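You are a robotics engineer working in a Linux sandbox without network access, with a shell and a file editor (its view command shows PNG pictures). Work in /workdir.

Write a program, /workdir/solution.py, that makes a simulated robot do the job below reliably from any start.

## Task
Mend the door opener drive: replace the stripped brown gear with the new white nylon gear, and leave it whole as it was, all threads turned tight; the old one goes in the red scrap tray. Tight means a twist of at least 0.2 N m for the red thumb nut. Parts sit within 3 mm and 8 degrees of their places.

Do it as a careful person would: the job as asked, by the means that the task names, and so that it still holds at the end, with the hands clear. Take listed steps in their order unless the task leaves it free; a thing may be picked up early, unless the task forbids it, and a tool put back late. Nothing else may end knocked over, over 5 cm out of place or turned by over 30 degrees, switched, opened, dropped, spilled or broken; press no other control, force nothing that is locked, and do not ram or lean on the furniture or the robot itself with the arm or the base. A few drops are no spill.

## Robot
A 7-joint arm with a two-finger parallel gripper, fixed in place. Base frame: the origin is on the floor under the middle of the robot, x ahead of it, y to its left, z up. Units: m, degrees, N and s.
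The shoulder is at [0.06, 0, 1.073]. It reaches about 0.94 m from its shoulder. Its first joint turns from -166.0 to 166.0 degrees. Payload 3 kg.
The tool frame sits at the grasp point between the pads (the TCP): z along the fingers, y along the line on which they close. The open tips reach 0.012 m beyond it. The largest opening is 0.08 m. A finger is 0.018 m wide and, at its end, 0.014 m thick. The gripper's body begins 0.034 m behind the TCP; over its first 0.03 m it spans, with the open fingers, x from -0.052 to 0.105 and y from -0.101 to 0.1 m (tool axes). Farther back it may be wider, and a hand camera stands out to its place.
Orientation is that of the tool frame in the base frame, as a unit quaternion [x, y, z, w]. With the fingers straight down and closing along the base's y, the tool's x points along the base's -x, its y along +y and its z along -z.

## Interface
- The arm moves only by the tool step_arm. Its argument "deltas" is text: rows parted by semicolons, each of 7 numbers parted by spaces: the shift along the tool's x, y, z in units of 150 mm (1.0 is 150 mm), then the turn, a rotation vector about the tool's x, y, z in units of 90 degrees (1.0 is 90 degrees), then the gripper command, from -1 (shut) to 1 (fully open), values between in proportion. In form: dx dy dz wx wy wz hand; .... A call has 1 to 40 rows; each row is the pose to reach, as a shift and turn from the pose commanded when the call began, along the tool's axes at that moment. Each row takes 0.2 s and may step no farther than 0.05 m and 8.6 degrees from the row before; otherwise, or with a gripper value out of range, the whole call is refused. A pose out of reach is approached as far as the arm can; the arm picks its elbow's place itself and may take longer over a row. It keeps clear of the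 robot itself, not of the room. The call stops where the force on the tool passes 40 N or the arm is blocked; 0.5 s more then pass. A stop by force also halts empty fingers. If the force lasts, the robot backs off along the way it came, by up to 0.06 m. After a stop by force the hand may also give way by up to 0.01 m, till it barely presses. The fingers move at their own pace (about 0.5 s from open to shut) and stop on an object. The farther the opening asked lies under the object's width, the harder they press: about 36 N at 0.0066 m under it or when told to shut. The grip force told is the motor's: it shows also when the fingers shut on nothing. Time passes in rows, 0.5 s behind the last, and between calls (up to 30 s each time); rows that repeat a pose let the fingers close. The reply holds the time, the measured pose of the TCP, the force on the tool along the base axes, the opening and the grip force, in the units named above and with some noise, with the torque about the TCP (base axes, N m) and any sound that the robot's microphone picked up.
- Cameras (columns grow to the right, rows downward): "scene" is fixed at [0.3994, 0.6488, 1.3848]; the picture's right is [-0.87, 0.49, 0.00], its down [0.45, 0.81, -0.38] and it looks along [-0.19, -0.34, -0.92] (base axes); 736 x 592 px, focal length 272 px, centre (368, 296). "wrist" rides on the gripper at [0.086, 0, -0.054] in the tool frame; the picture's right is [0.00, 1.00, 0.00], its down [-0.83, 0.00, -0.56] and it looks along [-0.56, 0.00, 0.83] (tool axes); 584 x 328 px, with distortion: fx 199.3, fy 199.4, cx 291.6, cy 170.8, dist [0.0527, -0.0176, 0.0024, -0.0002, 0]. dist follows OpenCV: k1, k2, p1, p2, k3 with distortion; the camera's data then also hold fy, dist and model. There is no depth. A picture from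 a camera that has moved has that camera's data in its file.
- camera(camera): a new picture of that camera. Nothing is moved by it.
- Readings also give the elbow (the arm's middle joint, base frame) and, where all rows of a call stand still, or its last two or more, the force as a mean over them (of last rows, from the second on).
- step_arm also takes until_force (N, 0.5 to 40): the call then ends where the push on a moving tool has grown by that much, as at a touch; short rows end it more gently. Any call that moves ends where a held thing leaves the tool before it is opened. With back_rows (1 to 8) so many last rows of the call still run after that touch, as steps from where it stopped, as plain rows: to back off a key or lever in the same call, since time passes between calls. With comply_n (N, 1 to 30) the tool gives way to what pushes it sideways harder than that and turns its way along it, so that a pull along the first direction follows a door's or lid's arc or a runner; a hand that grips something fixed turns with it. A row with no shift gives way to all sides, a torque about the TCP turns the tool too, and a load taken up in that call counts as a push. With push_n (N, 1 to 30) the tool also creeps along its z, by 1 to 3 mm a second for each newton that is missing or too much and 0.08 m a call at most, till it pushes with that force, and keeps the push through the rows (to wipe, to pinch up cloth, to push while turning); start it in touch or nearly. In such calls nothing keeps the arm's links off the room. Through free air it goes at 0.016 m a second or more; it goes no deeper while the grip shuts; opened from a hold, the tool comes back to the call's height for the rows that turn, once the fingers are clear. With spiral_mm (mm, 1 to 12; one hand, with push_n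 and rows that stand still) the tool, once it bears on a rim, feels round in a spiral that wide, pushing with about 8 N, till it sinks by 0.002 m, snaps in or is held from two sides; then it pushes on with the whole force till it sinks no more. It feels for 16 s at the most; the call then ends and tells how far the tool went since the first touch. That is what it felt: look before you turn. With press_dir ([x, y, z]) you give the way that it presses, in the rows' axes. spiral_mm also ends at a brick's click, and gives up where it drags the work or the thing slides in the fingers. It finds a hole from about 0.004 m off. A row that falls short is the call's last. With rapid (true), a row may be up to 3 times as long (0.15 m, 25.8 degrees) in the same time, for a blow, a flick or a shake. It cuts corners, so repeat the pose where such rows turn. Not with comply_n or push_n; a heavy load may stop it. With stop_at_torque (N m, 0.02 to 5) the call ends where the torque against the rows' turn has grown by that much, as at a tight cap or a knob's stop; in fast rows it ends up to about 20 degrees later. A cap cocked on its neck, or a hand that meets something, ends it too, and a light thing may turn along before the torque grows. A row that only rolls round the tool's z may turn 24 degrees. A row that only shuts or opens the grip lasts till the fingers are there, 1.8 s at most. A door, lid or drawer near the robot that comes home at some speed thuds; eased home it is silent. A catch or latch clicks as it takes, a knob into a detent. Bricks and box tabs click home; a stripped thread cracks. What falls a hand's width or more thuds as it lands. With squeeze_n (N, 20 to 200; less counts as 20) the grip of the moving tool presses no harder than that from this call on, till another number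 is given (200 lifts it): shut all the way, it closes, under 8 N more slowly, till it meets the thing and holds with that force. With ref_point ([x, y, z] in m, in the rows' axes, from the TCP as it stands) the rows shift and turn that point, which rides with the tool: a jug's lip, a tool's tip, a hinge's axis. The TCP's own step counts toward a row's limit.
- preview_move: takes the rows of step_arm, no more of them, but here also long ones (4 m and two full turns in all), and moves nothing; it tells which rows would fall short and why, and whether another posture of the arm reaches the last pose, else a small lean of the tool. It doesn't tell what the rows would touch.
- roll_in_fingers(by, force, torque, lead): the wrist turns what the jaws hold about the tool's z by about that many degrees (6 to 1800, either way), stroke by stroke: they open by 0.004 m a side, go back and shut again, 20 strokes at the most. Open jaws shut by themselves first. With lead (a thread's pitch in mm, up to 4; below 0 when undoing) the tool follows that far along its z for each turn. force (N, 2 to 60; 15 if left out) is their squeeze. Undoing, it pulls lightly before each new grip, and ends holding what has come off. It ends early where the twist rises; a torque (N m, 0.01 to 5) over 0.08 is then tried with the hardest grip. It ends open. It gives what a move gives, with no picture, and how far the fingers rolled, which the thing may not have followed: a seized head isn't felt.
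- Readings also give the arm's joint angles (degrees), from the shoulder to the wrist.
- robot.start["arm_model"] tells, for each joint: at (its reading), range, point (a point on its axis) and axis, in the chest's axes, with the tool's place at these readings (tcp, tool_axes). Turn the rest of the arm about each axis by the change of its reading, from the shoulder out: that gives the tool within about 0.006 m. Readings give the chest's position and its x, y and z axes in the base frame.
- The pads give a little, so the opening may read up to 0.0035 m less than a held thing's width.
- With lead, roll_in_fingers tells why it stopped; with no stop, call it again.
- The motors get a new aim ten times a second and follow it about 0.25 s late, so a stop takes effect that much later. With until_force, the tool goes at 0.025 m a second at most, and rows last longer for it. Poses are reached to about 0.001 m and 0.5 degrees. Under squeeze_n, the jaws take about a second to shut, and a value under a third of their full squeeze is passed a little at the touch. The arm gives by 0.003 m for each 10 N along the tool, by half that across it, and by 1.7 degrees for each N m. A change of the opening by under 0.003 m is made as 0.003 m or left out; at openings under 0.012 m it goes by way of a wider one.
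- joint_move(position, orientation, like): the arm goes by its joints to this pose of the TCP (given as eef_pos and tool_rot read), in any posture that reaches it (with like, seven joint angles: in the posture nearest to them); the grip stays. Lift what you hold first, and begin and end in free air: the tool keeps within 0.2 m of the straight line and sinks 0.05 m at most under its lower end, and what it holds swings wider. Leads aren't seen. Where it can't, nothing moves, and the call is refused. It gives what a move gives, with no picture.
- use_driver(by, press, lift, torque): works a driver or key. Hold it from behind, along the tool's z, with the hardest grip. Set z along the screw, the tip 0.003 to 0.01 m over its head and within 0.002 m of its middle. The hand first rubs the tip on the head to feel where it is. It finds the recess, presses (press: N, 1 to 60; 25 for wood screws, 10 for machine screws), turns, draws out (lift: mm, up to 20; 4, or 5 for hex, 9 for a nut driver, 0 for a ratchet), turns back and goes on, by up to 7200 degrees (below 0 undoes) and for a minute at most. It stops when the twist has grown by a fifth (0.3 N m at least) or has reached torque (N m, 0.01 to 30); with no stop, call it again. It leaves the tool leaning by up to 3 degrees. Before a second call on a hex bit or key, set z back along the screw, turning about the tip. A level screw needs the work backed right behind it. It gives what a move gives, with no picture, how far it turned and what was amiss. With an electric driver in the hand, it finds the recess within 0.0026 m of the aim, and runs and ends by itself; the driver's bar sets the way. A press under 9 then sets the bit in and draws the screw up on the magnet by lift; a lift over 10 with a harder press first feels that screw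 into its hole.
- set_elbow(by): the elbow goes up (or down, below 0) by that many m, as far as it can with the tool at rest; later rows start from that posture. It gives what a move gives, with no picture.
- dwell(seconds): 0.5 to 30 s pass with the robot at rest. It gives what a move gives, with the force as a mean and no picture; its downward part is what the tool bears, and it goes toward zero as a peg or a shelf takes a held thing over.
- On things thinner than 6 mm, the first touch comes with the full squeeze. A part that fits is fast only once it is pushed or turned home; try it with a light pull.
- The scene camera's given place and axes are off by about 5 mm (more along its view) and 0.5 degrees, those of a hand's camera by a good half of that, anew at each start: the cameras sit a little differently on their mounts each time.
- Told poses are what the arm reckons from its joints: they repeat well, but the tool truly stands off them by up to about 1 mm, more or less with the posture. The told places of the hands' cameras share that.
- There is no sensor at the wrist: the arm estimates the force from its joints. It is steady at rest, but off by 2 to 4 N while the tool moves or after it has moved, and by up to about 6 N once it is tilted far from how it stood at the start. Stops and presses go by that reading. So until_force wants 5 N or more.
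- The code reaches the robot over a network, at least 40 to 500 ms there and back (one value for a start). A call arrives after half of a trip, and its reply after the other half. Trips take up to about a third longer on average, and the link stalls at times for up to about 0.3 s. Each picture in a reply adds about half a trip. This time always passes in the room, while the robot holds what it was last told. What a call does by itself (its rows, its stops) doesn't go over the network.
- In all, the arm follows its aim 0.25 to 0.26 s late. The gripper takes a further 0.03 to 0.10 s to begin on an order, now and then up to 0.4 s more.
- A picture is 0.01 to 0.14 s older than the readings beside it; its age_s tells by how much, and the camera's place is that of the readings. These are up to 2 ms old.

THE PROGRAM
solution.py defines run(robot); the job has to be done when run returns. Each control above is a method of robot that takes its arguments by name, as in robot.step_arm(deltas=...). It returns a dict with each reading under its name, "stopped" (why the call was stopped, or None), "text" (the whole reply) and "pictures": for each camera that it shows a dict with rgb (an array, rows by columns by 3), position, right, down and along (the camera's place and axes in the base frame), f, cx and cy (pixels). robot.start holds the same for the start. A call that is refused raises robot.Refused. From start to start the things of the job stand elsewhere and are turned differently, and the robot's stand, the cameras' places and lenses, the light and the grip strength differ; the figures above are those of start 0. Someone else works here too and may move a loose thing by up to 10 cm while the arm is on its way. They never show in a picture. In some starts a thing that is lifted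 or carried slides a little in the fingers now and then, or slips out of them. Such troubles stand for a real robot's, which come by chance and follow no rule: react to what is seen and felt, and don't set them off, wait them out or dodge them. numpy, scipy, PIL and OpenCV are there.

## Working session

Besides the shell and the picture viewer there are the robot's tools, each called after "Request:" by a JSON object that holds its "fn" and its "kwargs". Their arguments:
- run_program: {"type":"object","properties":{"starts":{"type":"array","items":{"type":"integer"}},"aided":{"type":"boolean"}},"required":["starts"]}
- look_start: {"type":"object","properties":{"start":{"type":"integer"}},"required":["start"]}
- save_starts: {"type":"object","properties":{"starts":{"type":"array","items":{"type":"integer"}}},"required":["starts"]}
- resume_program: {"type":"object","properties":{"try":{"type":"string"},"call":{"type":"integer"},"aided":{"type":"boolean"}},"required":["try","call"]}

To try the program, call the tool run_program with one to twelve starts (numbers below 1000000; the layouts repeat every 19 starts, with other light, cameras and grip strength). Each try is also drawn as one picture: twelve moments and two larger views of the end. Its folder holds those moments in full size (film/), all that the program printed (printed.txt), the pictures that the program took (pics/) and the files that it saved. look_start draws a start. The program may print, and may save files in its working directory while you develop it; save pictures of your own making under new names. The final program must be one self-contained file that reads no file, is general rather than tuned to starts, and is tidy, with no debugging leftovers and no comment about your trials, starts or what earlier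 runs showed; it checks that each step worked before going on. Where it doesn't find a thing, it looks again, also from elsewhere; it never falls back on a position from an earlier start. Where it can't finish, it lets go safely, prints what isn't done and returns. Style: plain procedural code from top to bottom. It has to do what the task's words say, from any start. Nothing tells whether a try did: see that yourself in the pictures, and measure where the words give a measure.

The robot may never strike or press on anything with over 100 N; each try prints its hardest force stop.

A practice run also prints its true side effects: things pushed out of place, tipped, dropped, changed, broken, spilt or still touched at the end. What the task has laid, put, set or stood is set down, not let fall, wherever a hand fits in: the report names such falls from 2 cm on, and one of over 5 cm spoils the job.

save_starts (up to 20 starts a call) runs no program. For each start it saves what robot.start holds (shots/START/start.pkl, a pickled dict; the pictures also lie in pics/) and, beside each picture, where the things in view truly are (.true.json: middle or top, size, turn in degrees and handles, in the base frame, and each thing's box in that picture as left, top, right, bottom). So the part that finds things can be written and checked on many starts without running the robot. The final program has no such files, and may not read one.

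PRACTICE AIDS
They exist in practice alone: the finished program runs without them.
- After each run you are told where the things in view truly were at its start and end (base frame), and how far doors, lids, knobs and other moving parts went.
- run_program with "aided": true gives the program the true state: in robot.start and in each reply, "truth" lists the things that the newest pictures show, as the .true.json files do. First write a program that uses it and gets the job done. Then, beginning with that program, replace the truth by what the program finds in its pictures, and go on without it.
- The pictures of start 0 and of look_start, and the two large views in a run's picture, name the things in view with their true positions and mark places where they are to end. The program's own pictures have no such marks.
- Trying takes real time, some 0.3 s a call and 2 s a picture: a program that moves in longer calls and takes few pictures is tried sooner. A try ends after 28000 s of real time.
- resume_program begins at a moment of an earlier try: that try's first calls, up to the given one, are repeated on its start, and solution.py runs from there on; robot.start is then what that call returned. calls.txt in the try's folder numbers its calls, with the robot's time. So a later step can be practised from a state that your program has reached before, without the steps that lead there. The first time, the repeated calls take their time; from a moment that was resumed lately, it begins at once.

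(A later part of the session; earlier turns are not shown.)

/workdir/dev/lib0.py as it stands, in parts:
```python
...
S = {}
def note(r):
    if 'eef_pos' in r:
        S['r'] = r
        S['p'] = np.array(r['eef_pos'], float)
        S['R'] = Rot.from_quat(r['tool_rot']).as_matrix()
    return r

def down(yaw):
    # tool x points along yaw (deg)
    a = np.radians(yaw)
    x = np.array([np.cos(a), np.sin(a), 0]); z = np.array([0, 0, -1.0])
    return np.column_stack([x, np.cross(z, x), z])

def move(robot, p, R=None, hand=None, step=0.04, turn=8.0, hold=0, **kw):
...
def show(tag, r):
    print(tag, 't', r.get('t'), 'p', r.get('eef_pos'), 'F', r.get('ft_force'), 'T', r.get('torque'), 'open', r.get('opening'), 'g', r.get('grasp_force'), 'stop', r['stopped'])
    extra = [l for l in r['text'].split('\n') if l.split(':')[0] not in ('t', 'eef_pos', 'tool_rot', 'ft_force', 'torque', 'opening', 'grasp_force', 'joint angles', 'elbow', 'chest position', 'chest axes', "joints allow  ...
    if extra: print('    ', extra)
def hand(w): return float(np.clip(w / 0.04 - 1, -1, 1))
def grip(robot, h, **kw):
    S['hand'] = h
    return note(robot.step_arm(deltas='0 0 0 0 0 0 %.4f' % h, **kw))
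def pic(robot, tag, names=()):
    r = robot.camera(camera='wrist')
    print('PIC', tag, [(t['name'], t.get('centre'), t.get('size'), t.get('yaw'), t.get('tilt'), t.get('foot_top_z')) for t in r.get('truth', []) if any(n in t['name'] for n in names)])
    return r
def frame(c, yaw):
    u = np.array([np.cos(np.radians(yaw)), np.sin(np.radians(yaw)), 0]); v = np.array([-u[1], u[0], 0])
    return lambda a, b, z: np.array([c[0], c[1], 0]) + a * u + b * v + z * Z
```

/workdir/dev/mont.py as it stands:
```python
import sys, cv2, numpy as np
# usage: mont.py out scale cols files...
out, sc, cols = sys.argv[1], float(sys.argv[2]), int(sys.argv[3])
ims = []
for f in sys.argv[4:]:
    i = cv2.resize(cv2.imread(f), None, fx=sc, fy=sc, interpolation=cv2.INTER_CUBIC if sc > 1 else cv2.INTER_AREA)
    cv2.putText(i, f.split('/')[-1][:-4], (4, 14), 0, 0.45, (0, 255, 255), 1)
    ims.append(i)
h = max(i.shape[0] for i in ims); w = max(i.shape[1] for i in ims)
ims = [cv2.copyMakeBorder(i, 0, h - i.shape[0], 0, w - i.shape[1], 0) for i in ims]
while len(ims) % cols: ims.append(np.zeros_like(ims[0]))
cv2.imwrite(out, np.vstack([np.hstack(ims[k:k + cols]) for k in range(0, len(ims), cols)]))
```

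View /workdir/pics/b.png

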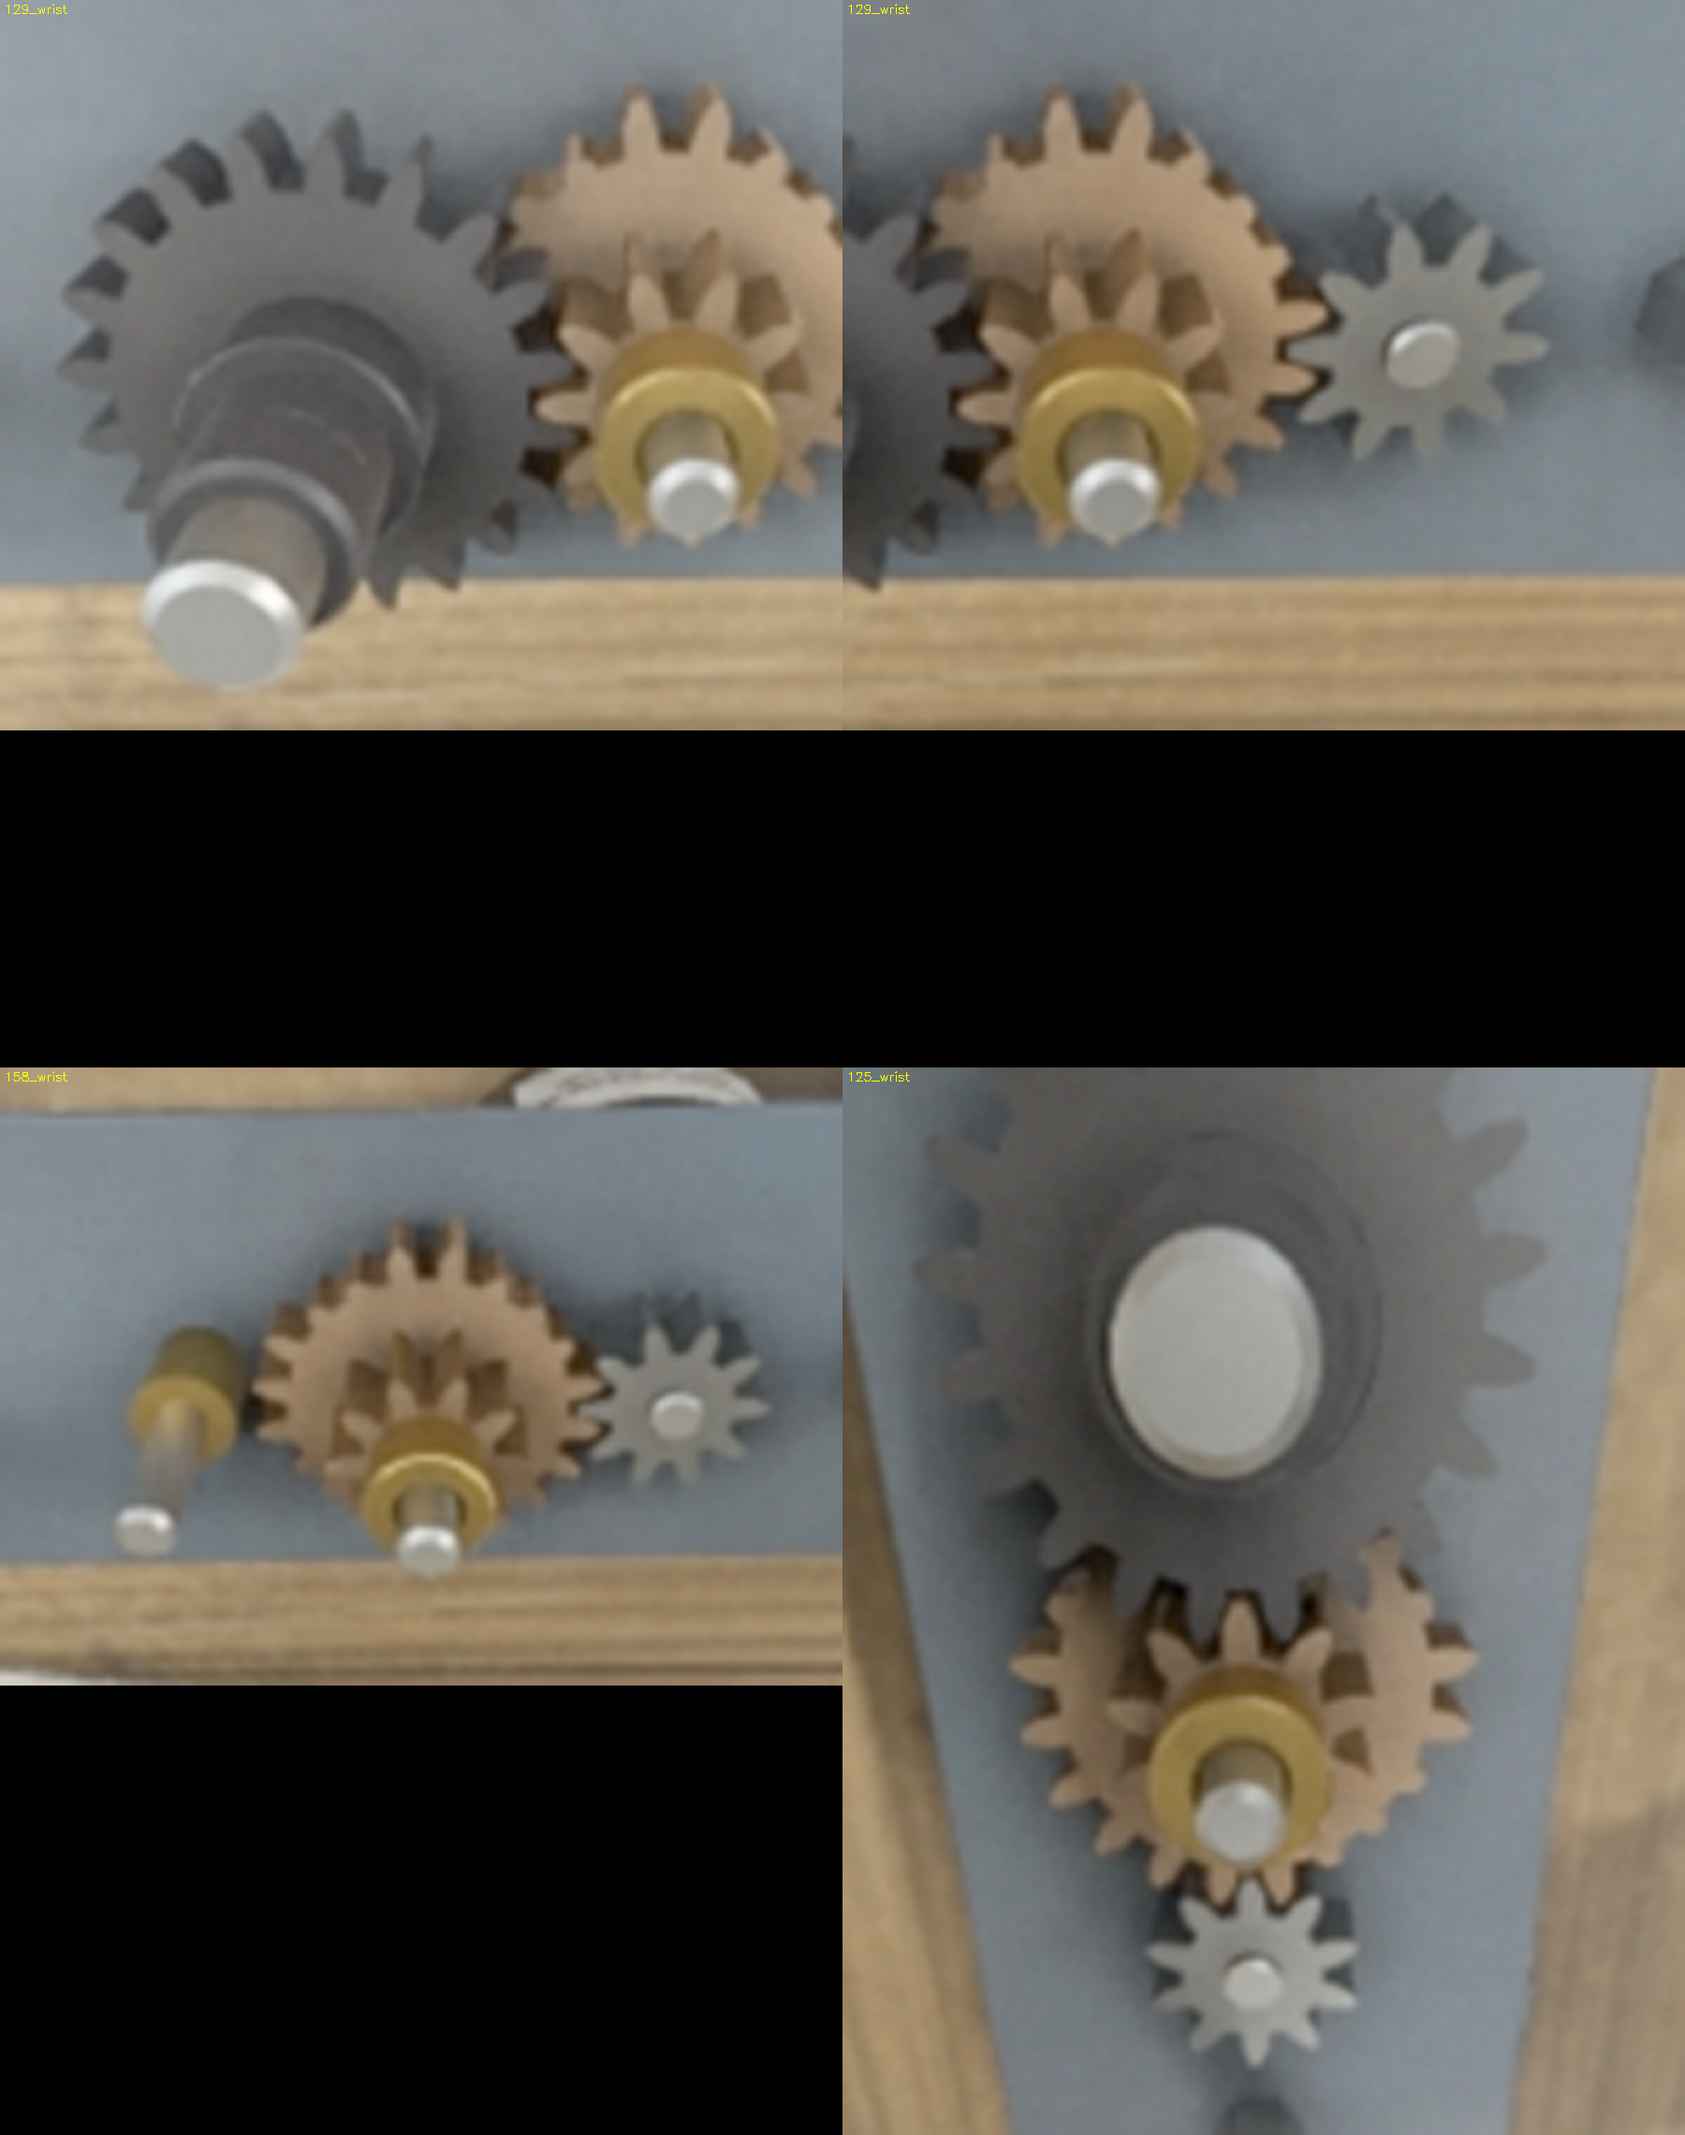

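```bash
cd /workdir
cat >> dev/lib0.py <<'EOF'
def turn_to(robot, p, yaw, **kw):
    # yaw change chosen by joint 7's range
    p = np.array(p, float)
    def psi(y, q): return (y - np.degrees(np.arctan2(q[1], q[0] - 0.06)) - 180 + 135) % 360 - 135
    y0 = np.degrees(np.arctan2(S['R'][1, 0], S['R'][0, 0]))
    p0 = S['p']
    az = lambda q: np.degrees(np.arctan2(q[1], q[0] - 0.06))
    d = psi(yaw, p) - psi(y0, p0) + az(p) - az(p0)
    if abs(d) > 150:
        move(robot, (p0 + p) / 2, down(y0 + d / 2), **kw)
    return move(robot, p, down(yaw), **kw)
def lean(yaw, deg):
    a = np.radians(yaw)
    return Rot.from_rotvec(np.radians(deg) * np.array([np.sin(a), -np.cos(a), 0])).as_matrix() @ down(yaw)
def tr(robot, name):
    return [t for t in robot.camera(camera='wrist')['truth'] if name in t['name']]
EOF
cat dev/lib0.py > solution.py; cat >> solution.py <<'EOF'
def run(robot):
    note(robot.start); S['hand'] = hand(0.04)
    if 'p' not in S: note(robot.dwell(seconds=0.5))
    yaw = -39.8
    P = frame([0.5137, 0.599], yaw)
    R = down(yaw - 90); R2 = down(yaw); R3 = down(yaw - 36)
    move(robot, P(-0.0115, 0, 0.89), R3)
    show('down', move(robot, P(-0.0115, 0, 0.8535), R3, until_force=8, hold=2)); pic(robot, 'at collar', ['collar'])
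    show('grip', grip(robot, -1)); pic(robot, 'gripped', ['collar'])
    show('up', move(robot, P(-0.0115, 0, 0.88), R3, until_force=15, hold=2)); pic(robot, 'lift', ['brown', 'collar'])
    move(robot, P(-0.0115, 0, 0.91), R3)
    move(robot, P(0.33, -0.14, 0.91), R)
    move(robot, P(0.33, -0.14, 0.77), R)
    show('set', move(robot, P(0.33, -0.14, 0.745), R, until_force=6, step=0.002)); pic(robot, 'set', ['collar'])
    grip(robot, hand(0.045)); pic(robot, 'open', ['collar'])
    move(robot, P(0.33, -0.14, 0.80), R); pic(robot, 'up', ['collar'])
    move(robot, P(0.33, -0.14, 0.91), R); pic(robot, 'up', ['collar'])
    move(robot, P(-0.0115, 0, 0.91), R3); pic(robot, 'over brown')
    move(robot, P(-0.0115, 0, 0.87), R3)
    show('down', move(robot, P(-0.0115, 0, 0.840), R3, until_force=8, hold=2)); pic(robot, 'at brown', ['brown'])
    show('grip', grip(robot, -1)); pic(robot, 'gripped', ['brown'])
    show('up', move(robot, P(-0.0115, 0, 0.86), R3, until_force=15, hold=2))
    show('up', move(robot, P(-0.0115, 0, 0.895), R3, until_force=15, hold=2)); pic(robot, 'lift', ['brown'])
    move(robot, P(-0.0115, 0, 0.93), R3)
    t = np.array([0.287, 0.767, 0]); t -= 0.022 * (t - [0.06, 0, 0]) / 0.8
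    move(robot, t + 0.93 * Z, R); pic(robot, 'over tray', ['brown'])
    move(robot, t + 0.79 * Z, R)
    show('set', move(robot, t + 0.76 * Z, R, until_force=6, step=0.002)); pic(robot, 'set', ['brown'])
    grip(robot, hand(0.042))
    move(robot, t + 0.91 * Z, R); pic(robot, 'up', ['brown'])
    move(robot, P(0, 0, 0.91), R); pic(robot, 'empty')
    move(robot, P(0, 0.04, 0.895), R); pic(robot, 'empty')
    move(robot, P(-0.0115, 0, 0.90), R3); pic(robot, 'empty')
    g = np.array([0.76, 0.534, 0]); az = np.degrees(np.arctan2(0.534, 0.70)); rr = (g - [0.06, 0, 0]) / 0.88
    move(robot, P(0, 0, 0.93), R3)
    turn_to(robot, g - 0.13 * rr + 0.93 * Z, az - 90); pic(robot, 'white', ['white'])
    move(robot, g - 0.13 * rr + 0.93 * Z, down(az)); print(S['r']['joint angles'])
    for th in (30, 35, 40, 45, 50):
        Rl = lean(az, th)
        for zz in (0.757, 0.77):
            d = S['R'].T @ (g + zz * Z - S['p']); w = Rot.from_matrix(S['R'].T @ Rl).as_rotvec(degrees=True)
            print(th, zz, robot.preview_move(deltas=' '.join('%.4f' % v for v in [*(d / 0.15), *(w / 90), 1]))['text'])
    Rl = lean(az, 40)
    show('lean', move(robot, g - 0.07 * rr + 0.85 * Z, Rl, hand=1)); print(S['r']['joint angles']); pic(robot, 'white', ['white'])
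    show('lean', move(robot, g - 0.02 * rr + 0.79 * Z, Rl, hand=1, until_force=8, hold=2)); print(S['r']['joint angles']); pic(robot, 'white', ['white'])
EOF
```

```text
(no output)
```

Request:
{"fn": "resume_program", "kwargs": {"try": "runs/007_start0", "call": 133, "aided": true}}

```text
start 0: the program ran to its end; ended at 631 s after 61 calls; force stops 0; side effects: none; picture: runs/008_start0/film.png
truly, at the start (base frame, m): white nylon gear middle [0.76, 0.534, 0.754], turned -2.0 degrees; output gear middle [0.534, 0.582, 0.854], turned -40.0 degrees; gear bridge middle [0.514, 0.599, 0.858], turned -40.0 degrees; red thumb nut middle [0.445, 0.656, 0.873], turned -40.0 degrees; red thumb nut middle [0.582, 0.542, 0.873], turned -40.0 degrees; drive sprocket middle [0.534, 0.582, 0.879], turned -40.0 degrees; stripped brown gear middle [0.505, 0.606, 0.826], turned -40.0 degrees; scrap tray top [0.287, 0.767, 0.744], turned -76.0 degrees
truly, at the end (base frame, m): white nylon gear middle [0.76, 0.534, 0.754], turned -2.0 degrees; gear bridge middle [0.269, 0.555, 0.746], turned -40.0 degrees; red thumb nut middle [0.456, 0.465, 0.749], turned 140.0 degrees; drive sprocket middle [0.509, 0.421, 0.749], turned -40.0 degrees; stripped brown gear middle [0.283, 0.745, 0.758], turned -94.0 degrees; scrap tray top [0.287, 0.767, 0.744], turned -76.0 degrees; door opener drive middle [0.514, 0.599, 0.809], turned -40.0 degrees; motor pinion middle [0.475, 0.631, 0.819], turned to 0.0 degrees (shut 0.0, open 360.0); leaflet middle [0.636, 0.836, 0.873], turned -50.0 degrees
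truly, parts that move: motor pinion turns from 0 (shut) to 360 (open) degrees: 0 at the start, 0 to 0 on the way, 0 at the end
0.11, -0.04] open 0.0275 g 36.4 stop None
     ['mean force: [0.13, 1.21, 1.32]']
PIC gripped [('stripped brown gear', [0.505, 0.606, 0.826], [0.054, 0.054, 0.028], -40.0, 0, [0.812, 0.84])]
up t 584.7 p [0.5045, 0.6063, 0.8597] F [-1.8, 2.3, -1.2] T [-0.21, 0.05, -0.16] open 0.0275 g 36.0 stop None
     ['mean force: [-0.65, 1.9, -1.23]']
up t 587.5 p [0.5052, 0.6057, 0.8946] F [0.8, 1.2, -1.5] T [-0.23, -0.09, -0.24] open 0.0275 g 36.2 stop None
     ['mean force: [0.55, 1.31, -1.65]']
PIC lift [('stripped brown gear', [0.506, 0.606, 0.88], [0.054, 0.054, 0.028], -40.0, 0, [0.866, 0.894])]
PIC over tray [('stripped brown gear', [0.283, 0.746, 0.916], [0.054, 0.054, 0.028], -94.0, 0, [0.902, 0.93])]
set t 597.5 p [0.2806, 0.7459, 0.7729] F [0.9, 2.7, 0.8] T [-0.28, 0.0, -0.14] open 0.0275 g 36.4 stop stopped in row 13: the force on the tool changed by as much as was asked; the commanded pose now lies on the row's line, as far along as the tool got
     ["stopped in row 13: the force on the tool changed by as much as was asked; the commanded pose now lies on the row's line, as far along as the tool got"]
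PIC set [('stripped brown gear', [0.283, 0.745, 0.758], [0.054, 0.054, 0.028], -94.0, 0, [0.744, 0.772])]
PIC up [('stripped brown gear', [0.283, 0.745, 0.758], [0.054, 0.054, 0.028], -94.0, 0, [0.744, 0.772])]
PIC empty []
PIC empty []
PIC empty []
PIC white [('white nylon gear', [0.76, 0.534, 0.754], [0.054, 0.054, 0.028], -2.0, 0, [0.74, 0.768])]
[13.4, 51.6, 36.8, 70.2, -30.4, 67.6, -166.7]
30 0.757 would fall short: row 1 (row 1: the arm is stretched; short by 0.007 m and 1.0 degrees; no clear posture reaches the last pose from here)
30 0.77 every row is in reach
35 0.757 every row is in reach
35 0.77 every row is in reach
40 0.757 every row is in reach
40 0.77 every row is in reach
45 0.757 every row is in reach
45 0.77 every row is in reach
50 0.757 every row is in reach
50 0.77 every row is in reach
lean t 624.8 p [0.7039, 0.4911, 0.8504] F [-0.6, 1.1, -2.3] T [-0.08, -0.3, -0.11] open 0.0796 g 0.1 stop None
[20.7, 55.8, 15.8, 81.9, -56.2, 6.4, -137.8]
PIC white [('white nylon gear', [0.76, 0.534, 0.754], [0.054, 0.054, 0.028], -2.0, 0, [0.74, 0.768])]
lean t 629.8 p [0.7445, 0.5219, 0.7897] F [-1.5, 1.6, -1.9] T [-0.09, -0.62, -0.12] open 0.0796 g 0.0 stop None
     ['mean force: [-1.33, 1.54, -1.9]']
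[21.9, 75.0, 21.9, 58.0, -51.1, 13.0, -150.5]
PIC white [('white nylon gear', [0.76, 0.534, 0.754], [0.054, 0.054, 0.028], -2.0, 0, [0.74, 0.768])]
```

```bash
cd /workdir; d=$(ls -d runs/* | tail -1); cat $d/printed.txt | grep -v "^     " | cut -c1-330; tail -3 $d/calls.txt | tr '\n' ';'; python3 dev/mont.py pics/a.png 0.75 4 $(ls $d/pics/*wrist.png | tail -n 20)
```

```text
down t 552.0 p [0.5043, 0.6065, 0.8535] F [0.5, 1.9, 0.9] T [-0.32, -0.08, -0.18] open 0.0403 g 0.0 stop None
PIC at collar [('thrust collar', [0.505, 0.606, 0.846], [0.018, 0.018, 0.011], -40.0, 0, [0.84, 0.851])]
grip t 553.9 p [0.5043, 0.6065, 0.8535] F [0.5, 2.1, 0.6] T [-0.34, -0.08, -0.19] open 0.017 g 36.1 stop None
PIC gripped [('thrust collar', [0.505, 0.606, 0.846], [0.018, 0.018, 0.011], -40.0, 0, [0.84, 0.851])]
up t 557.0 p [0.5049, 0.6064, 0.8803] F [0.6, 1.6, -1.0] T [-0.15, 0.06, -0.23] open 0.017 g 36.7 stop None
PIC lift [('thrust collar', [0.505, 0.606, 0.872], [0.018, 0.018, 0.011], -40.0, 0, [0.867, 0.878]), ('stripped brown gear', [0.505, 0.606, 0.826], [0.054, 0.054, 0.028], -40.0, 0, [0.812, 0.84])]
set t 566.4 p [0.6777, 0.2815, 0.7602] F [1.2, 2.1, 1.4] T [-0.2, 0.27, 0.08] open 0.017 g 35.4 stop stopped in row 8: the force on the tool changed by as much as was asked; the commanded pose now lies on the row's line, as far along as the tool got
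PIC set [('thrust collar', [0.678, 0.281, 0.752], [0.018, 0.018, 0.011], -94.0, 1, [0.746, 0.758])]
PIC open [('thrust collar', [0.679, 0.281, 0.746], [0.018, 0.018, 0.011], -94.0, 0, [0.74, 0.751])]
PIC up [('thrust collar', [0.679, 0.281, 0.746], [0.018, 0.018, 0.011], -94.0, 0, [0.74, 0.751])]
PIC up [('thrust collar', [0.679, 0.281, 0.746], [0.018, 0.018, 0.011], -94.0, 0, [0.74, 0.751])]
PIC over brown []
down t 580.1 p [0.5043, 0.6065, 0.8404] F [0.2, 1.3, 1.3] T [-0.06, 0.13, -0.05] open 0.0451 g 0.1 stop None
PIC at brown [('stripped brown gear', [0.505, 0.606, 0.826], [0.054, 0.054, 0.028], -40.0, 0, [0.812, 0.84])]
grip t 581.9 p [0.5043, 0.6065, 0.8405] F [0.1, 1.1, 1.3] T [-0.04, 0.11, -0.04] open 0.0275 g 36.4 stop None
PIC gripped [('stripped brown gear', [0.505, 0.606, 0.826], [0.054, 0.054, 0.028], -40.0, 0, [0.812, 0.84])]
up t 584.7 p [0.5045, 0.6063, 0.8597] F [-1.8, 2.3, -1.2] T [-0.21, 0.05, -0.16] open 0.0275 g 36.0 stop None
up t 587.5 p [0.5052, 0.6057, 0.8946] F [0.8, 1.2, -1.5] T [-0.23, -0.09, -0.24] open 0.0275 g 36.2 stop None
PIC lift [('stripped brown gear', [0.506, 0.606, 0.88], [0.054, 0.054, 0.028], -40.0, 0, [0.866, 0.894])]
PIC over tray [('stripped brown gear', [0.283, 0.746, 0.916], [0.054, 0.054, 0.028], -94.0, 0, [0.902, 0.93])]
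set t 597.5 p [0.2806, 0.7459, 0.7729] F [0.9, 2.7, 0.8] T [-0.28, 0.0, -0.14] open 0.0275 g 36.4 stop stopped in row 13: the force on the tool changed by as much as was asked; the commanded pose now lies on the row's line, as far along as the tool got
PIC set [('stripped brown gear', [0.283, 0.745, 0.758], [0.054, 0.054, 0.028], -94.0, 0, [0.744, 0.772])]
PIC up [('stripped brown gear', [0.283, 0.745, 0.758], [0.054, 0.054, 0.028], -94.0, 0, [0.744, 0.772])]
PIC empty []
PIC empty []
PIC empty []
PIC white [('white nylon gear', [0.76, 0.534, 0.754], [0.054, 0.054, 0.028], -2.0, 0, [0.74, 0.768])]
[13.4, 51.6, 36.8, 70.2, -30.4, 67.6, -166.7]
30 0.757 would fall short: row 1 (row 1: the arm is stretched; short by 0.007 m and 1.0 degrees; no clear posture reaches the last pose from here)
30 0.77 every row is in reach
35 0.757 every row is in reach
35 0.77 every row is in reach
40 0.757 every row is in reach
40 0.77 every row is in reach
45 0.757 every row is in reach
45 0.77 every row is in reach
50 0.757 every row is in reach
50 0.77 every row is in reach
lean t 624.8 p [0.7039, 0.4911, 0.8504] F [-0.6, 1.1, -2.3] T [-0.08, -0.3, -0.11] open 0.0796 g 0.1 stop None
[20.7, 55.8, 15.8, 81.9, -56.2, 6.4, -137.8]
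PIC white [('white nylon gear', [0.76, 0.534, 0.754], [0.054, 0.054, 0.028], -2.0, 0, [0.74, 0.768])]
lean t 629.8 p [0.7445, 0.5219, 0.7897] F [-1.5, 1.6, -1.9] T [-0.09, -0.62, -0.12] open 0.0796 g 0.0 stop None
[21.9, 75.0, 21.9, 58.0, -51.1, 13.0, -150.5]
PIC white [('white nylon gear', [0.76, 0.534, 0.754], [0.054, 0.054, 0.028], -2.0, 0, [0.74, 0.768])]
192 625.2 s camera;193 629.8 s step_arm;194 630.4 s camera;
```

View /workdir/pics/a.png

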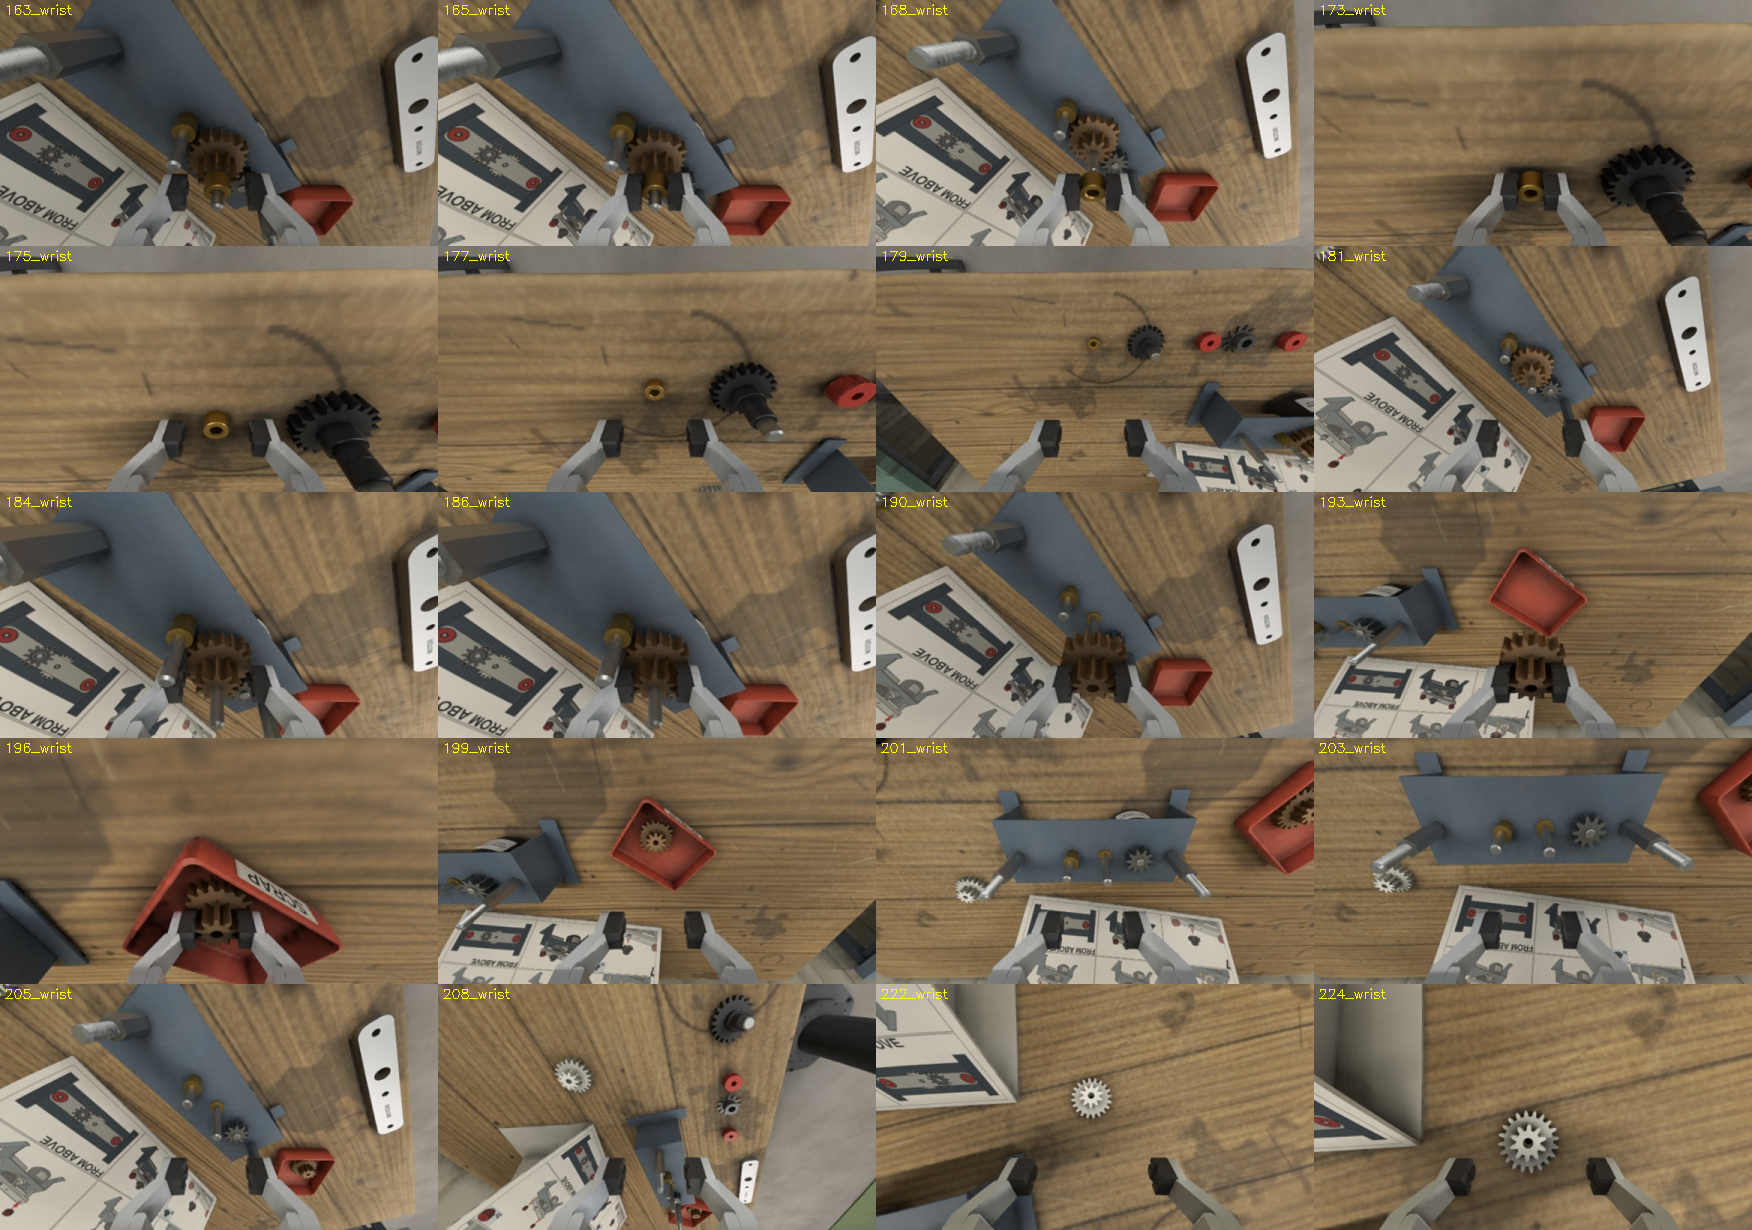

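```bash
cd /workdir
cat dev/lib0.py > solution.py; cat >> solution.py <<'EOF'
def insert(robot, tag, p, R, z_end, names, f=10):
    r = move(robot, [p[0], p[1], z_end - 0.003], R, until_force=f, step=0.003); show(tag, r); pic(robot, tag, names)
    if S['p'][2] > z_end + 0.002:
        r = note(robot.step_arm(deltas='0 0 0 0 0 0 -1; 0 0 0 0 0 0 -1', push_n=10, spiral_mm=4)); show('spiral', r); pic(robot, tag, names)
    return r
def run(robot):
    note(robot.start); S['hand'] = 1
    if 'p' not in S: note(robot.dwell(seconds=0.5))
    yaw = -39.8
    P = frame([0.5137, 0.599], yaw)
    R = down(yaw - 90); R2 = down(yaw); R3 = down(yaw - 36)
    g = np.array([0.76, 0.534, 0]); az = np.degrees(np.arctan2(0.534, 0.70)); rr = (g - [0.06, 0, 0]) / 0.88
    Rl = lean(az, 38)
    move(robot, g - 0.003 * rr + 0.79 * Z, Rl, hand=hand(0.055))
    show('lean', move(robot, g - 0.003 * rr + 0.771 * Z, Rl, until_force=8, hold=2)); print(S['r']['joint angles']); pic(robot, 'white', ['white'])
    show('grip', grip(robot, -1)); pic(robot, 'gripped', ['white'])
    move(robot, g - 0.003 * rr + 0.79 * Z, Rl)
    q = P(0.24, -0.02, 0)
    move(robot, q + 0.79 * Z, Rl); print(S['r']['joint angles']); pic(robot, 'carried', ['white'])
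    show('set', move(robot, q + 0.76 * Z, Rl, until_force=6, step=0.002))
    grip(robot, hand(0.055)); pic(robot, 'open', ['white'])
    move(robot, q + 0.85 * Z, Rl)
    move(robot, q + 0.93 * Z, down(az))
    turn_to(robot, q + 0.93 * Z, yaw)
    w = tr(robot, 'white')[0]; print(w)
    y = yaw + (w['yaw'] - yaw + 18) % 36 - 18
    c = np.array(w['centre']) * [1, 1, 0]
    move(robot, c + 0.82 * Z, down(y)); pic(robot, 'over white')
    show('down', move(robot, c + 0.768 * Z, down(y), until_force=8, hold=2)); pic(robot, 'at white', ['white'])
    show('grip', grip(robot, -1)); pic(robot, 'gripped', ['white'])
    move(robot, c + 0.93 * Z)
    move(robot, P(-0.0115, 0, 0.93), R3)
    move(robot, P(-0.0115, 0, 0.895), R3, hold=2); pic(robot, 'over pin', ['white'])
    insert(robot, 'white', P(-0.0115, 0, 0), R3, 0.840, ['white', 'pinion'])
    grip(robot, hand(0.045)); pic(robot, 'open', ['white'])
    move(robot, P(-0.0115, 0, 0.93), R3); pic(robot, 'up', ['white'])
    # collar
    c = np.array([0.679, 0.281, 0]); y = yaw - 36
    move(robot, c + 0.93 * Z, down(y))
    move(robot, c + 0.80 * Z, down(y)); pic(robot, 'over collar', ['collar'])
    show('down', move(robot, c + 0.7535 * Z, down(y), until_force=8, hold=2)); pic(robot, 'at collar', ['collar'])
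    show('grip', grip(robot, -1)); pic(robot, 'gripped', ['collar'])
    move(robot, c + 0.93 * Z)
    move(robot, P(-0.0115, 0, 0.93), R3)
    move(robot, P(-0.0115, 0, 0.88), R3, hold=2); pic(robot, 'over pin', ['collar'])
    insert(robot, 'collar', P(-0.0115, 0, 0), R3, 0.8535, ['collar'])
    grip(robot, hand(0.04)); pic(robot, 'open', ['collar'])
    move(robot, P(-0.0115, 0, 0.93), R3); pic(robot, 'up', ['collar'])
    # output gear
    c = np.array([0.6166, 0.332, 0])
    move(robot, c + 0.93 * Z, R)
    move(robot, c + 0.82 * Z, R); pic(robot, 'over output', ['output'])
    show('down', move(robot, c + 0.779 * Z, R, until_force=8, hold=2)); pic(robot, 'at output', ['output'])
    show('grip', grip(robot, -1)); pic(robot, 'gripped', ['output'])
    move(robot, c + 0.95 * Z)
    move(robot, P(0.0265, 0, 0.95), R2)
    move(robot, P(0.0265, 0, 0.91), R2, hold=2); pic(robot, 'over pin', ['output'])
    insert(robot, 'output', P(0.0265, 0, 0), R2, 0.866, ['output', 'white'])
    grip(robot, hand(0.04)); pic(robot, 'open', ['output'])
    move(robot, P(0.0265, 0, 0.93), R2); pic(robot, 'up', ['output'])
    # bridge
    c = P(-0.16, -0.19, 0)
    move(robot, c + 0.93 * Z, R2, hand=hand(0.055))
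    move(robot, c + 0.80 * Z, R2); pic(robot, 'over bridge', ['bridge'])
    show('down', move(robot, c + 0.7535 * Z, R2, until_force=8, hold=2)); pic(robot, 'at bridge', ['bridge'])
    show('grip', grip(robot, -1)); pic(robot, 'gripped', ['bridge'])
    move(robot, c + 0.93 * Z)
    move(robot, P(0, 0, 0.93), R2)
    move(robot, P(0, 0, 0.902), R2, hold=2); pic(robot, 'over pins', ['bridge'])
    insert(robot, 'bridge', P(0, 0, 0), R2, 0.865, ['bridge'], f=15)
EOF
```

```text
(no output)
```

Request:
{"fn": "resume_program", "kwargs": {"try": "runs/008_start0", "call": 193, "aided": true}}

```text
start 0: the program ran to its end; ended at 766 s after 80 calls; force stops 0; side effects: opener bridge is still touched; picture: runs/009_start0/film.png
truly, at the start (base frame, m): white nylon gear middle [0.76, 0.534, 0.754], turned -2.0 degrees; output gear middle [0.534, 0.582, 0.854], turned -40.0 degrees; gear bridge middle [0.514, 0.599, 0.858], turned -40.0 degrees; red thumb nut middle [0.445, 0.656, 0.873], turned -40.0 degrees; red thumb nut middle [0.582, 0.542, 0.873], turned -40.0 degrees; drive sprocket middle [0.534, 0.582, 0.879], turned -40.0 degrees; stripped brown gear middle [0.505, 0.606, 0.826], turned -40.0 degrees; scrap tray top [0.287, 0.767, 0.744], turned -76.0 degrees
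truly, at the end (base frame, m): white nylon gear middle [0.75, 0.388, 0.754], turned -8.0 degrees; output gear middle [0.534, 0.582, 0.854], turned -39.0 degrees; gear bridge middle [0.514, 0.599, 0.858], turned -40.0 degrees; red thumb nut middle [0.456, 0.465, 0.749], turned 140.0 degrees; drive sprocket middle [0.509, 0.421, 0.749], turned -40.0 degrees; stripped brown gear middle [0.283, 0.745, 0.758], turned -94.0 degrees; scrap tray top [0.287, 0.767, 0.744], turned -76.0 degrees; door opener drive middle [0.514, 0.599, 0.809], turned -40.0 degrees; leaflet middle [0.636, 0.836, 0.873], turned -50.0 degrees; red scrap tray middle [0.287, 0.767, 0.755], turned -76.0 degrees
truly, parts that move: motor pinion turns from 0 (shut) to 360 (open) degrees: 0 at the start, 0 to 0 on the way, 0 at the end
018, 0.011], -93.0, 0, [0.867, 0.878])]
collar t 713.4 p [0.5044, 0.6066, 0.8502] F [0.7, 2.5, 1.5] T [-0.32, -0.1, -0.1] open 0.0168 g 35.9 stop None
PIC collar [('thrust collar', [0.505, 0.606, 0.842], [0.018, 0.018, 0.011], -94.0, 0, [0.837, 0.848])]
PIC open [('thrust collar', [0.505, 0.606, 0.818], [0.018, 0.018, 0.011], -94.0, 0, [0.812, 0.823])]
PIC up [('thrust collar', [0.505, 0.606, 0.818], [0.018, 0.018, 0.011], -94.0, 0, [0.812, 0.823])]
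PIC over output [('output gear', [0.618, 0.333, 0.767], [0.054, 0.054, 0.054], -129.0, 0, [0.74, 0.794])]
down t 725.4 p [0.6165, 0.3322, 0.7793] F [-0.1, 1.3, 0.8] T [-0.21, 0.0, -0.12] open 0.0398 g 0.0 stop None
     ['mean force: [0.11, 1.23, 0.82]']
PIC at output [('output gear', [0.618, 0.333, 0.767], [0.054, 0.054, 0.054], -129.0, 0, [0.74, 0.794])]
grip t 727.3 p [0.6165, 0.3322, 0.7783] F [0.6, 1.3, 0.9] T [-0.27, 0.13, -0.09] open 0.0173 g 36.1 stop None
     ['mean force: [0.28, 1.22, 1.14]']
PIC gripped [('output gear', [0.618, 0.333, 0.767], [0.054, 0.054, 0.054], -129.0, 0, [0.74, 0.794])]
PIC over pin [('output gear', [0.533, 0.582, 0.898], [0.054, 0.054, 0.054], -39.0, 1, [0.871, 0.925])]
output t 739.4 p [0.5349, 0.5821, 0.8653] F [0.4, 1.3, 3.7] T [-0.36, 0.0, -0.22] open 0.0173 g 36.1 stop None
PIC output [('output gear', [0.534, 0.582, 0.854], [0.054, 0.054, 0.054], -39.0, 0, [0.827, 0.881])]
PIC open [('output gear', [0.534, 0.582, 0.854], [0.054, 0.054, 0.054], -39.0, 0, [0.827, 0.881])]
PIC up [('output gear', [0.534, 0.582, 0.854], [0.054, 0.054, 0.054], -39.0, 0, [0.827, 0.881])]
PIC over bridge [('gear bridge', [0.269, 0.555, 0.746], [0.208, 0.036, 0.012], -40.0, 0, [0.74, 0.752])]
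down t 751.8 p [0.2688, 0.5555, 0.7534] F [-0.9, 2.2, 1.3] T [-0.6, 0.03, 0.08] open 0.0553 g 0.0 stop None
     ['mean force: [-0.85, 2.09, 1.27]']
PIC at bridge [('gear bridge', [0.269, 0.555, 0.746], [0.208, 0.036, 0.012], -40.0, 0, [0.74, 0.752])]
grip t 754.1 p [0.2688, 0.5555, 0.7535] F [-0.7, 2.2, 1.6] T [-0.64, 0.03, 0.06] open 0.0359 g 36.2 stop None
     ['mean force: [-0.82, 2.03, 1.56]']
PIC gripped [('gear bridge', [0.269, 0.555, 0.746], [0.208, 0.036, 0.012], -40.0, 0, [0.74, 0.752])]
PIC over pins [('gear bridge', [0.514, 0.598, 0.894], [0.208, 0.036, 0.012], -40.0, 1, [0.887, 0.901])]
bridge t 764.8 p [0.514, 0.5993, 0.8662] F [1.5, 2.3, 5.8] T [-0.2, 0.08, -0.14] open 0.0359 g 35.9 stop None
PIC bridge [('gear bridge', [0.514, 0.599, 0.858], [0.208, 0.036, 0.012], -40.0, 0, [0.852, 0.865])]
```

```bash
cd /workdir; d=$(ls -d runs/* | tail -1); cat $d/printed.txt | grep -v "^     \['mean force: [^']*'\]" | grep -v "^     \[\"stopped in row"| cut -c1-300; tail -3 $d/calls.txt | tr '\n' ';'; python3 dev/mont.py pics/a.png 0.6 5 $(ls $d/pics/*wrist.png | tail -n 35)
```

```text
lean t 633.6 p [0.7579, 0.5318, 0.7713] F [-0.9, 2.2, -0.7] T [-0.06, -0.23, -0.1] open 0.0546 g 0.1 stop None
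[23.9, 84.1, 26.7, 43.6, -46.5, 20.5, -159.8]
PIC white [('white nylon gear', [0.76, 0.534, 0.754], [0.054, 0.054, 0.028], -2.0, 0, [0.74, 0.768])]
grip t 636.0 p [0.758, 0.5319, 0.7713] F [-1.0, 1.8, -0.9] T [-0.02, -0.25, -0.09] open 0.0275 g 35.7 stop None
PIC gripped [('white nylon gear', [0.762, 0.532, 0.754], [0.054, 0.054, 0.028], -1.0, 0, [0.74, 0.768])]
[23.4, 55.6, 4.8, 89.2, -62.3, -4.3, -129.3]
PIC carried [('white nylon gear', [0.69, 0.431, 0.773], [0.054, 0.054, 0.028], -1.0, 1, [0.759, 0.788])]
set t 643.9 p [0.6857, 0.4298, 0.7708] F [1.4, 3.6, 0.5] T [-0.54, 0.08, -0.16] open 0.0275 g 36.3 stop stopped in row 13: the force on the tool changed by as much as was asked; the commanded pose now lies on the row's line, as far along as the tool got
PIC open [('white nylon gear', [0.691, 0.431, 0.754], [0.054, 0.054, 0.028], -1.0, 0, [0.74, 0.768])]
{'name': 'white nylon gear', 'centre': [0.691, 0.431, 0.754], 'size': [0.054, 0.054, 0.028], 'yaw': -1.0, 'tilt': 0, 'foot_top_z': [0.74, 0.768]}
PIC over white []
down t 658.4 p [0.6912, 0.4309, 0.7678] F [-0.1, 2.5, -0.1] T [-0.34, -0.03, -0.04] open 0.0554 g 0.0 stop None
PIC at white [('white nylon gear', [0.75, 0.388, 0.754], [0.054, 0.054, 0.028], -8.0, 0, [0.74, 0.768])]
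grip t 660.5 p [0.6912, 0.4309, 0.7678] F [-0.2, 2.7, -0.1] T [-0.37, -0.04, -0.03] open 0.0 g 28.2 stop None
PIC gripped [('white nylon gear', [0.75, 0.388, 0.754], [0.054, 0.054, 0.028], -8.0, 0, [0.74, 0.768])]
PIC over pin []
white t 671.8 p [0.5043, 0.6065, 0.8743] F [-0.3, 2.2, 1.8] T [-0.4, -0.07, -0.07] open 0.0 g 28.1 stop stopped in row 11: the force on the tool changed by as much as was asked; the commanded pose now lies on the row's line, as far along as the tool got
PIC white [('motor pinion', [0.475, 0.631, 0.819], None, None, None, None)]
spiral t 686.9 p [0.4985, 0.5991, 0.8742] F [8.0, -3.1, 9.7] T [-0.02, 0.14, -0.2] open 0.0 g 27.9 stop None
     ['mean force: [0.01, 2.49, 7.73]', 'the tool went since the first touch: [-0.0059, -0.0085, -0.0001]']
PIC white [('motor pinion', [0.475, 0.631, 0.819], None, None, None, None)]
PIC open []
PIC up []
PIC over collar [('thrust collar', [0.679, 0.281, 0.746], [0.018, 0.018, 0.011], -94.0, 0, [0.74, 0.751])]
down t 700.3 p [0.679, 0.2807, 0.7537] F [-0.6, 2.1, 0.8] T [-0.23, -0.16, -0.11] open 0.0454 g 0.1 stop None
PIC at collar [('thrust collar', [0.679, 0.281, 0.746], [0.018, 0.018, 0.011], -94.0, 0, [0.74, 0.751])]
grip t 702.8 p [0.679, 0.2807, 0.7537] F [-0.4, 2.2, 1.0] T [-0.24, -0.15, -0.1] open 0.0168 g 36.0 stop None
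PIC gripped [('thrust collar', [0.679, 0.28, 0.746], [0.018, 0.018, 0.011], -94.0, 0, [0.74, 0.751])]
PIC over pin [('thrust collar', [0.505, 0.607, 0.872], [0.018, 0.018, 0.011], -93.0, 0, [0.867, 0.878])]
collar t 713.4 p [0.5044, 0.6066, 0.8502] F [0.7, 2.5, 1.5] T [-0.32, -0.1, -0.1] open 0.0168 g 35.9 stop None
PIC collar [('thrust collar', [0.505, 0.606, 0.842], [0.018, 0.018, 0.011], -94.0, 0, [0.837, 0.848])]
PIC open [('thrust collar', [0.505, 0.606, 0.818], [0.018, 0.018, 0.011], -94.0, 0, [0.812, 0.823])]
PIC up [('thrust collar', [0.505, 0.606, 0.818], [0.018, 0.018, 0.011], -94.0, 0, [0.812, 0.823])]
PIC over output [('output gear', [0.618, 0.333, 0.767], [0.054, 0.054, 0.054], -129.0, 0, [0.74, 0.794])]
down t 725.4 p [0.6165, 0.3322, 0.7793] F [-0.1, 1.3, 0.8] T [-0.21, 0.0, -0.12] open 0.0398 g 0.0 stop None
PIC at output [('output gear', [0.618, 0.333, 0.767], [0.054, 0.054, 0.054], -129.0, 0, [0.74, 0.794])]
grip t 727.3 p [0.6165, 0.3322, 0.7783] F [0.6, 1.3, 0.9] T [-0.27, 0.13, -0.09] open 0.0173 g 36.1 stop None
PIC gripped [('output gear', [0.618, 0.333, 0.767], [0.054, 0.054, 0.054], -129.0, 0, [0.74, 0.794])]
PIC over pin [('output gear', [0.533, 0.582, 0.898], [0.054, 0.054, 0.054], -39.0, 1, [0.871, 0.925])]
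output t 739.4 p [0.5349, 0.5821, 0.8653] F [0.4, 1.3, 3.7] T [-0.36, 0.0, -0.22] open 0.0173 g 36.1 stop None
PIC output [('output gear', [0.534, 0.582, 0.854], [0.054, 0.054, 0.054], -39.0, 0, [0.827, 0.881])]
PIC open [('output gear', [0.534, 0.582, 0.854], [0.054, 0.054, 0.054], -39.0, 0, [0.827, 0.881])]
PIC up [('output gear', [0.534, 0.582, 0.854], [0.054, 0.054, 0.054], -39.0, 0, [0.827, 0.881])]
PIC over bridge [('gear bridge', [0.269, 0.555, 0.746], [0.208, 0.036, 0.012], -40.0, 0, [0.74, 0.752])]
down t 751.8 p [0.2688, 0.5555, 0.7534] F [-0.9, 2.2, 1.3] T [-0.6, 0.03, 0.08] open 0.0553 g 0.0 stop None
PIC at bridge [('gear bridge', [0.269, 0.555, 0.746], [0.208, 0.036, 0.012], -40.0, 0, [0.74, 0.752])]
grip t 754.1 p [0.2688, 0.5555, 0.7535] F [-0.7, 2.2, 1.6] T [-0.64, 0.03, 0.06] open 0.0359 g 36.2 stop None
PIC gripped [('gear bridge', [0.269, 0.555, 0.746], [0.208, 0.036, 0.012], -40.0, 0, [0.74, 0.752])]
PIC over pins [('gear bridge', [0.514, 0.598, 0.894], [0.208, 0.036, 0.012], -40.0, 1, [0.887, 0.901])]
bridge t 764.8 p [0.514, 0.5993, 0.8662] F [1.5, 2.3, 5.8] T [-0.2, 0.08, -0.14] open 0.0359 g 35.9 stop None
PIC bridge [('gear bridge', [0.514, 0.599, 0.858], [0.208, 0.036, 0.012], -40.0, 0, [0.852, 0.865])]
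271 760.9 s camera;272 764.8 s step_arm;273 765.1 s camera;
```

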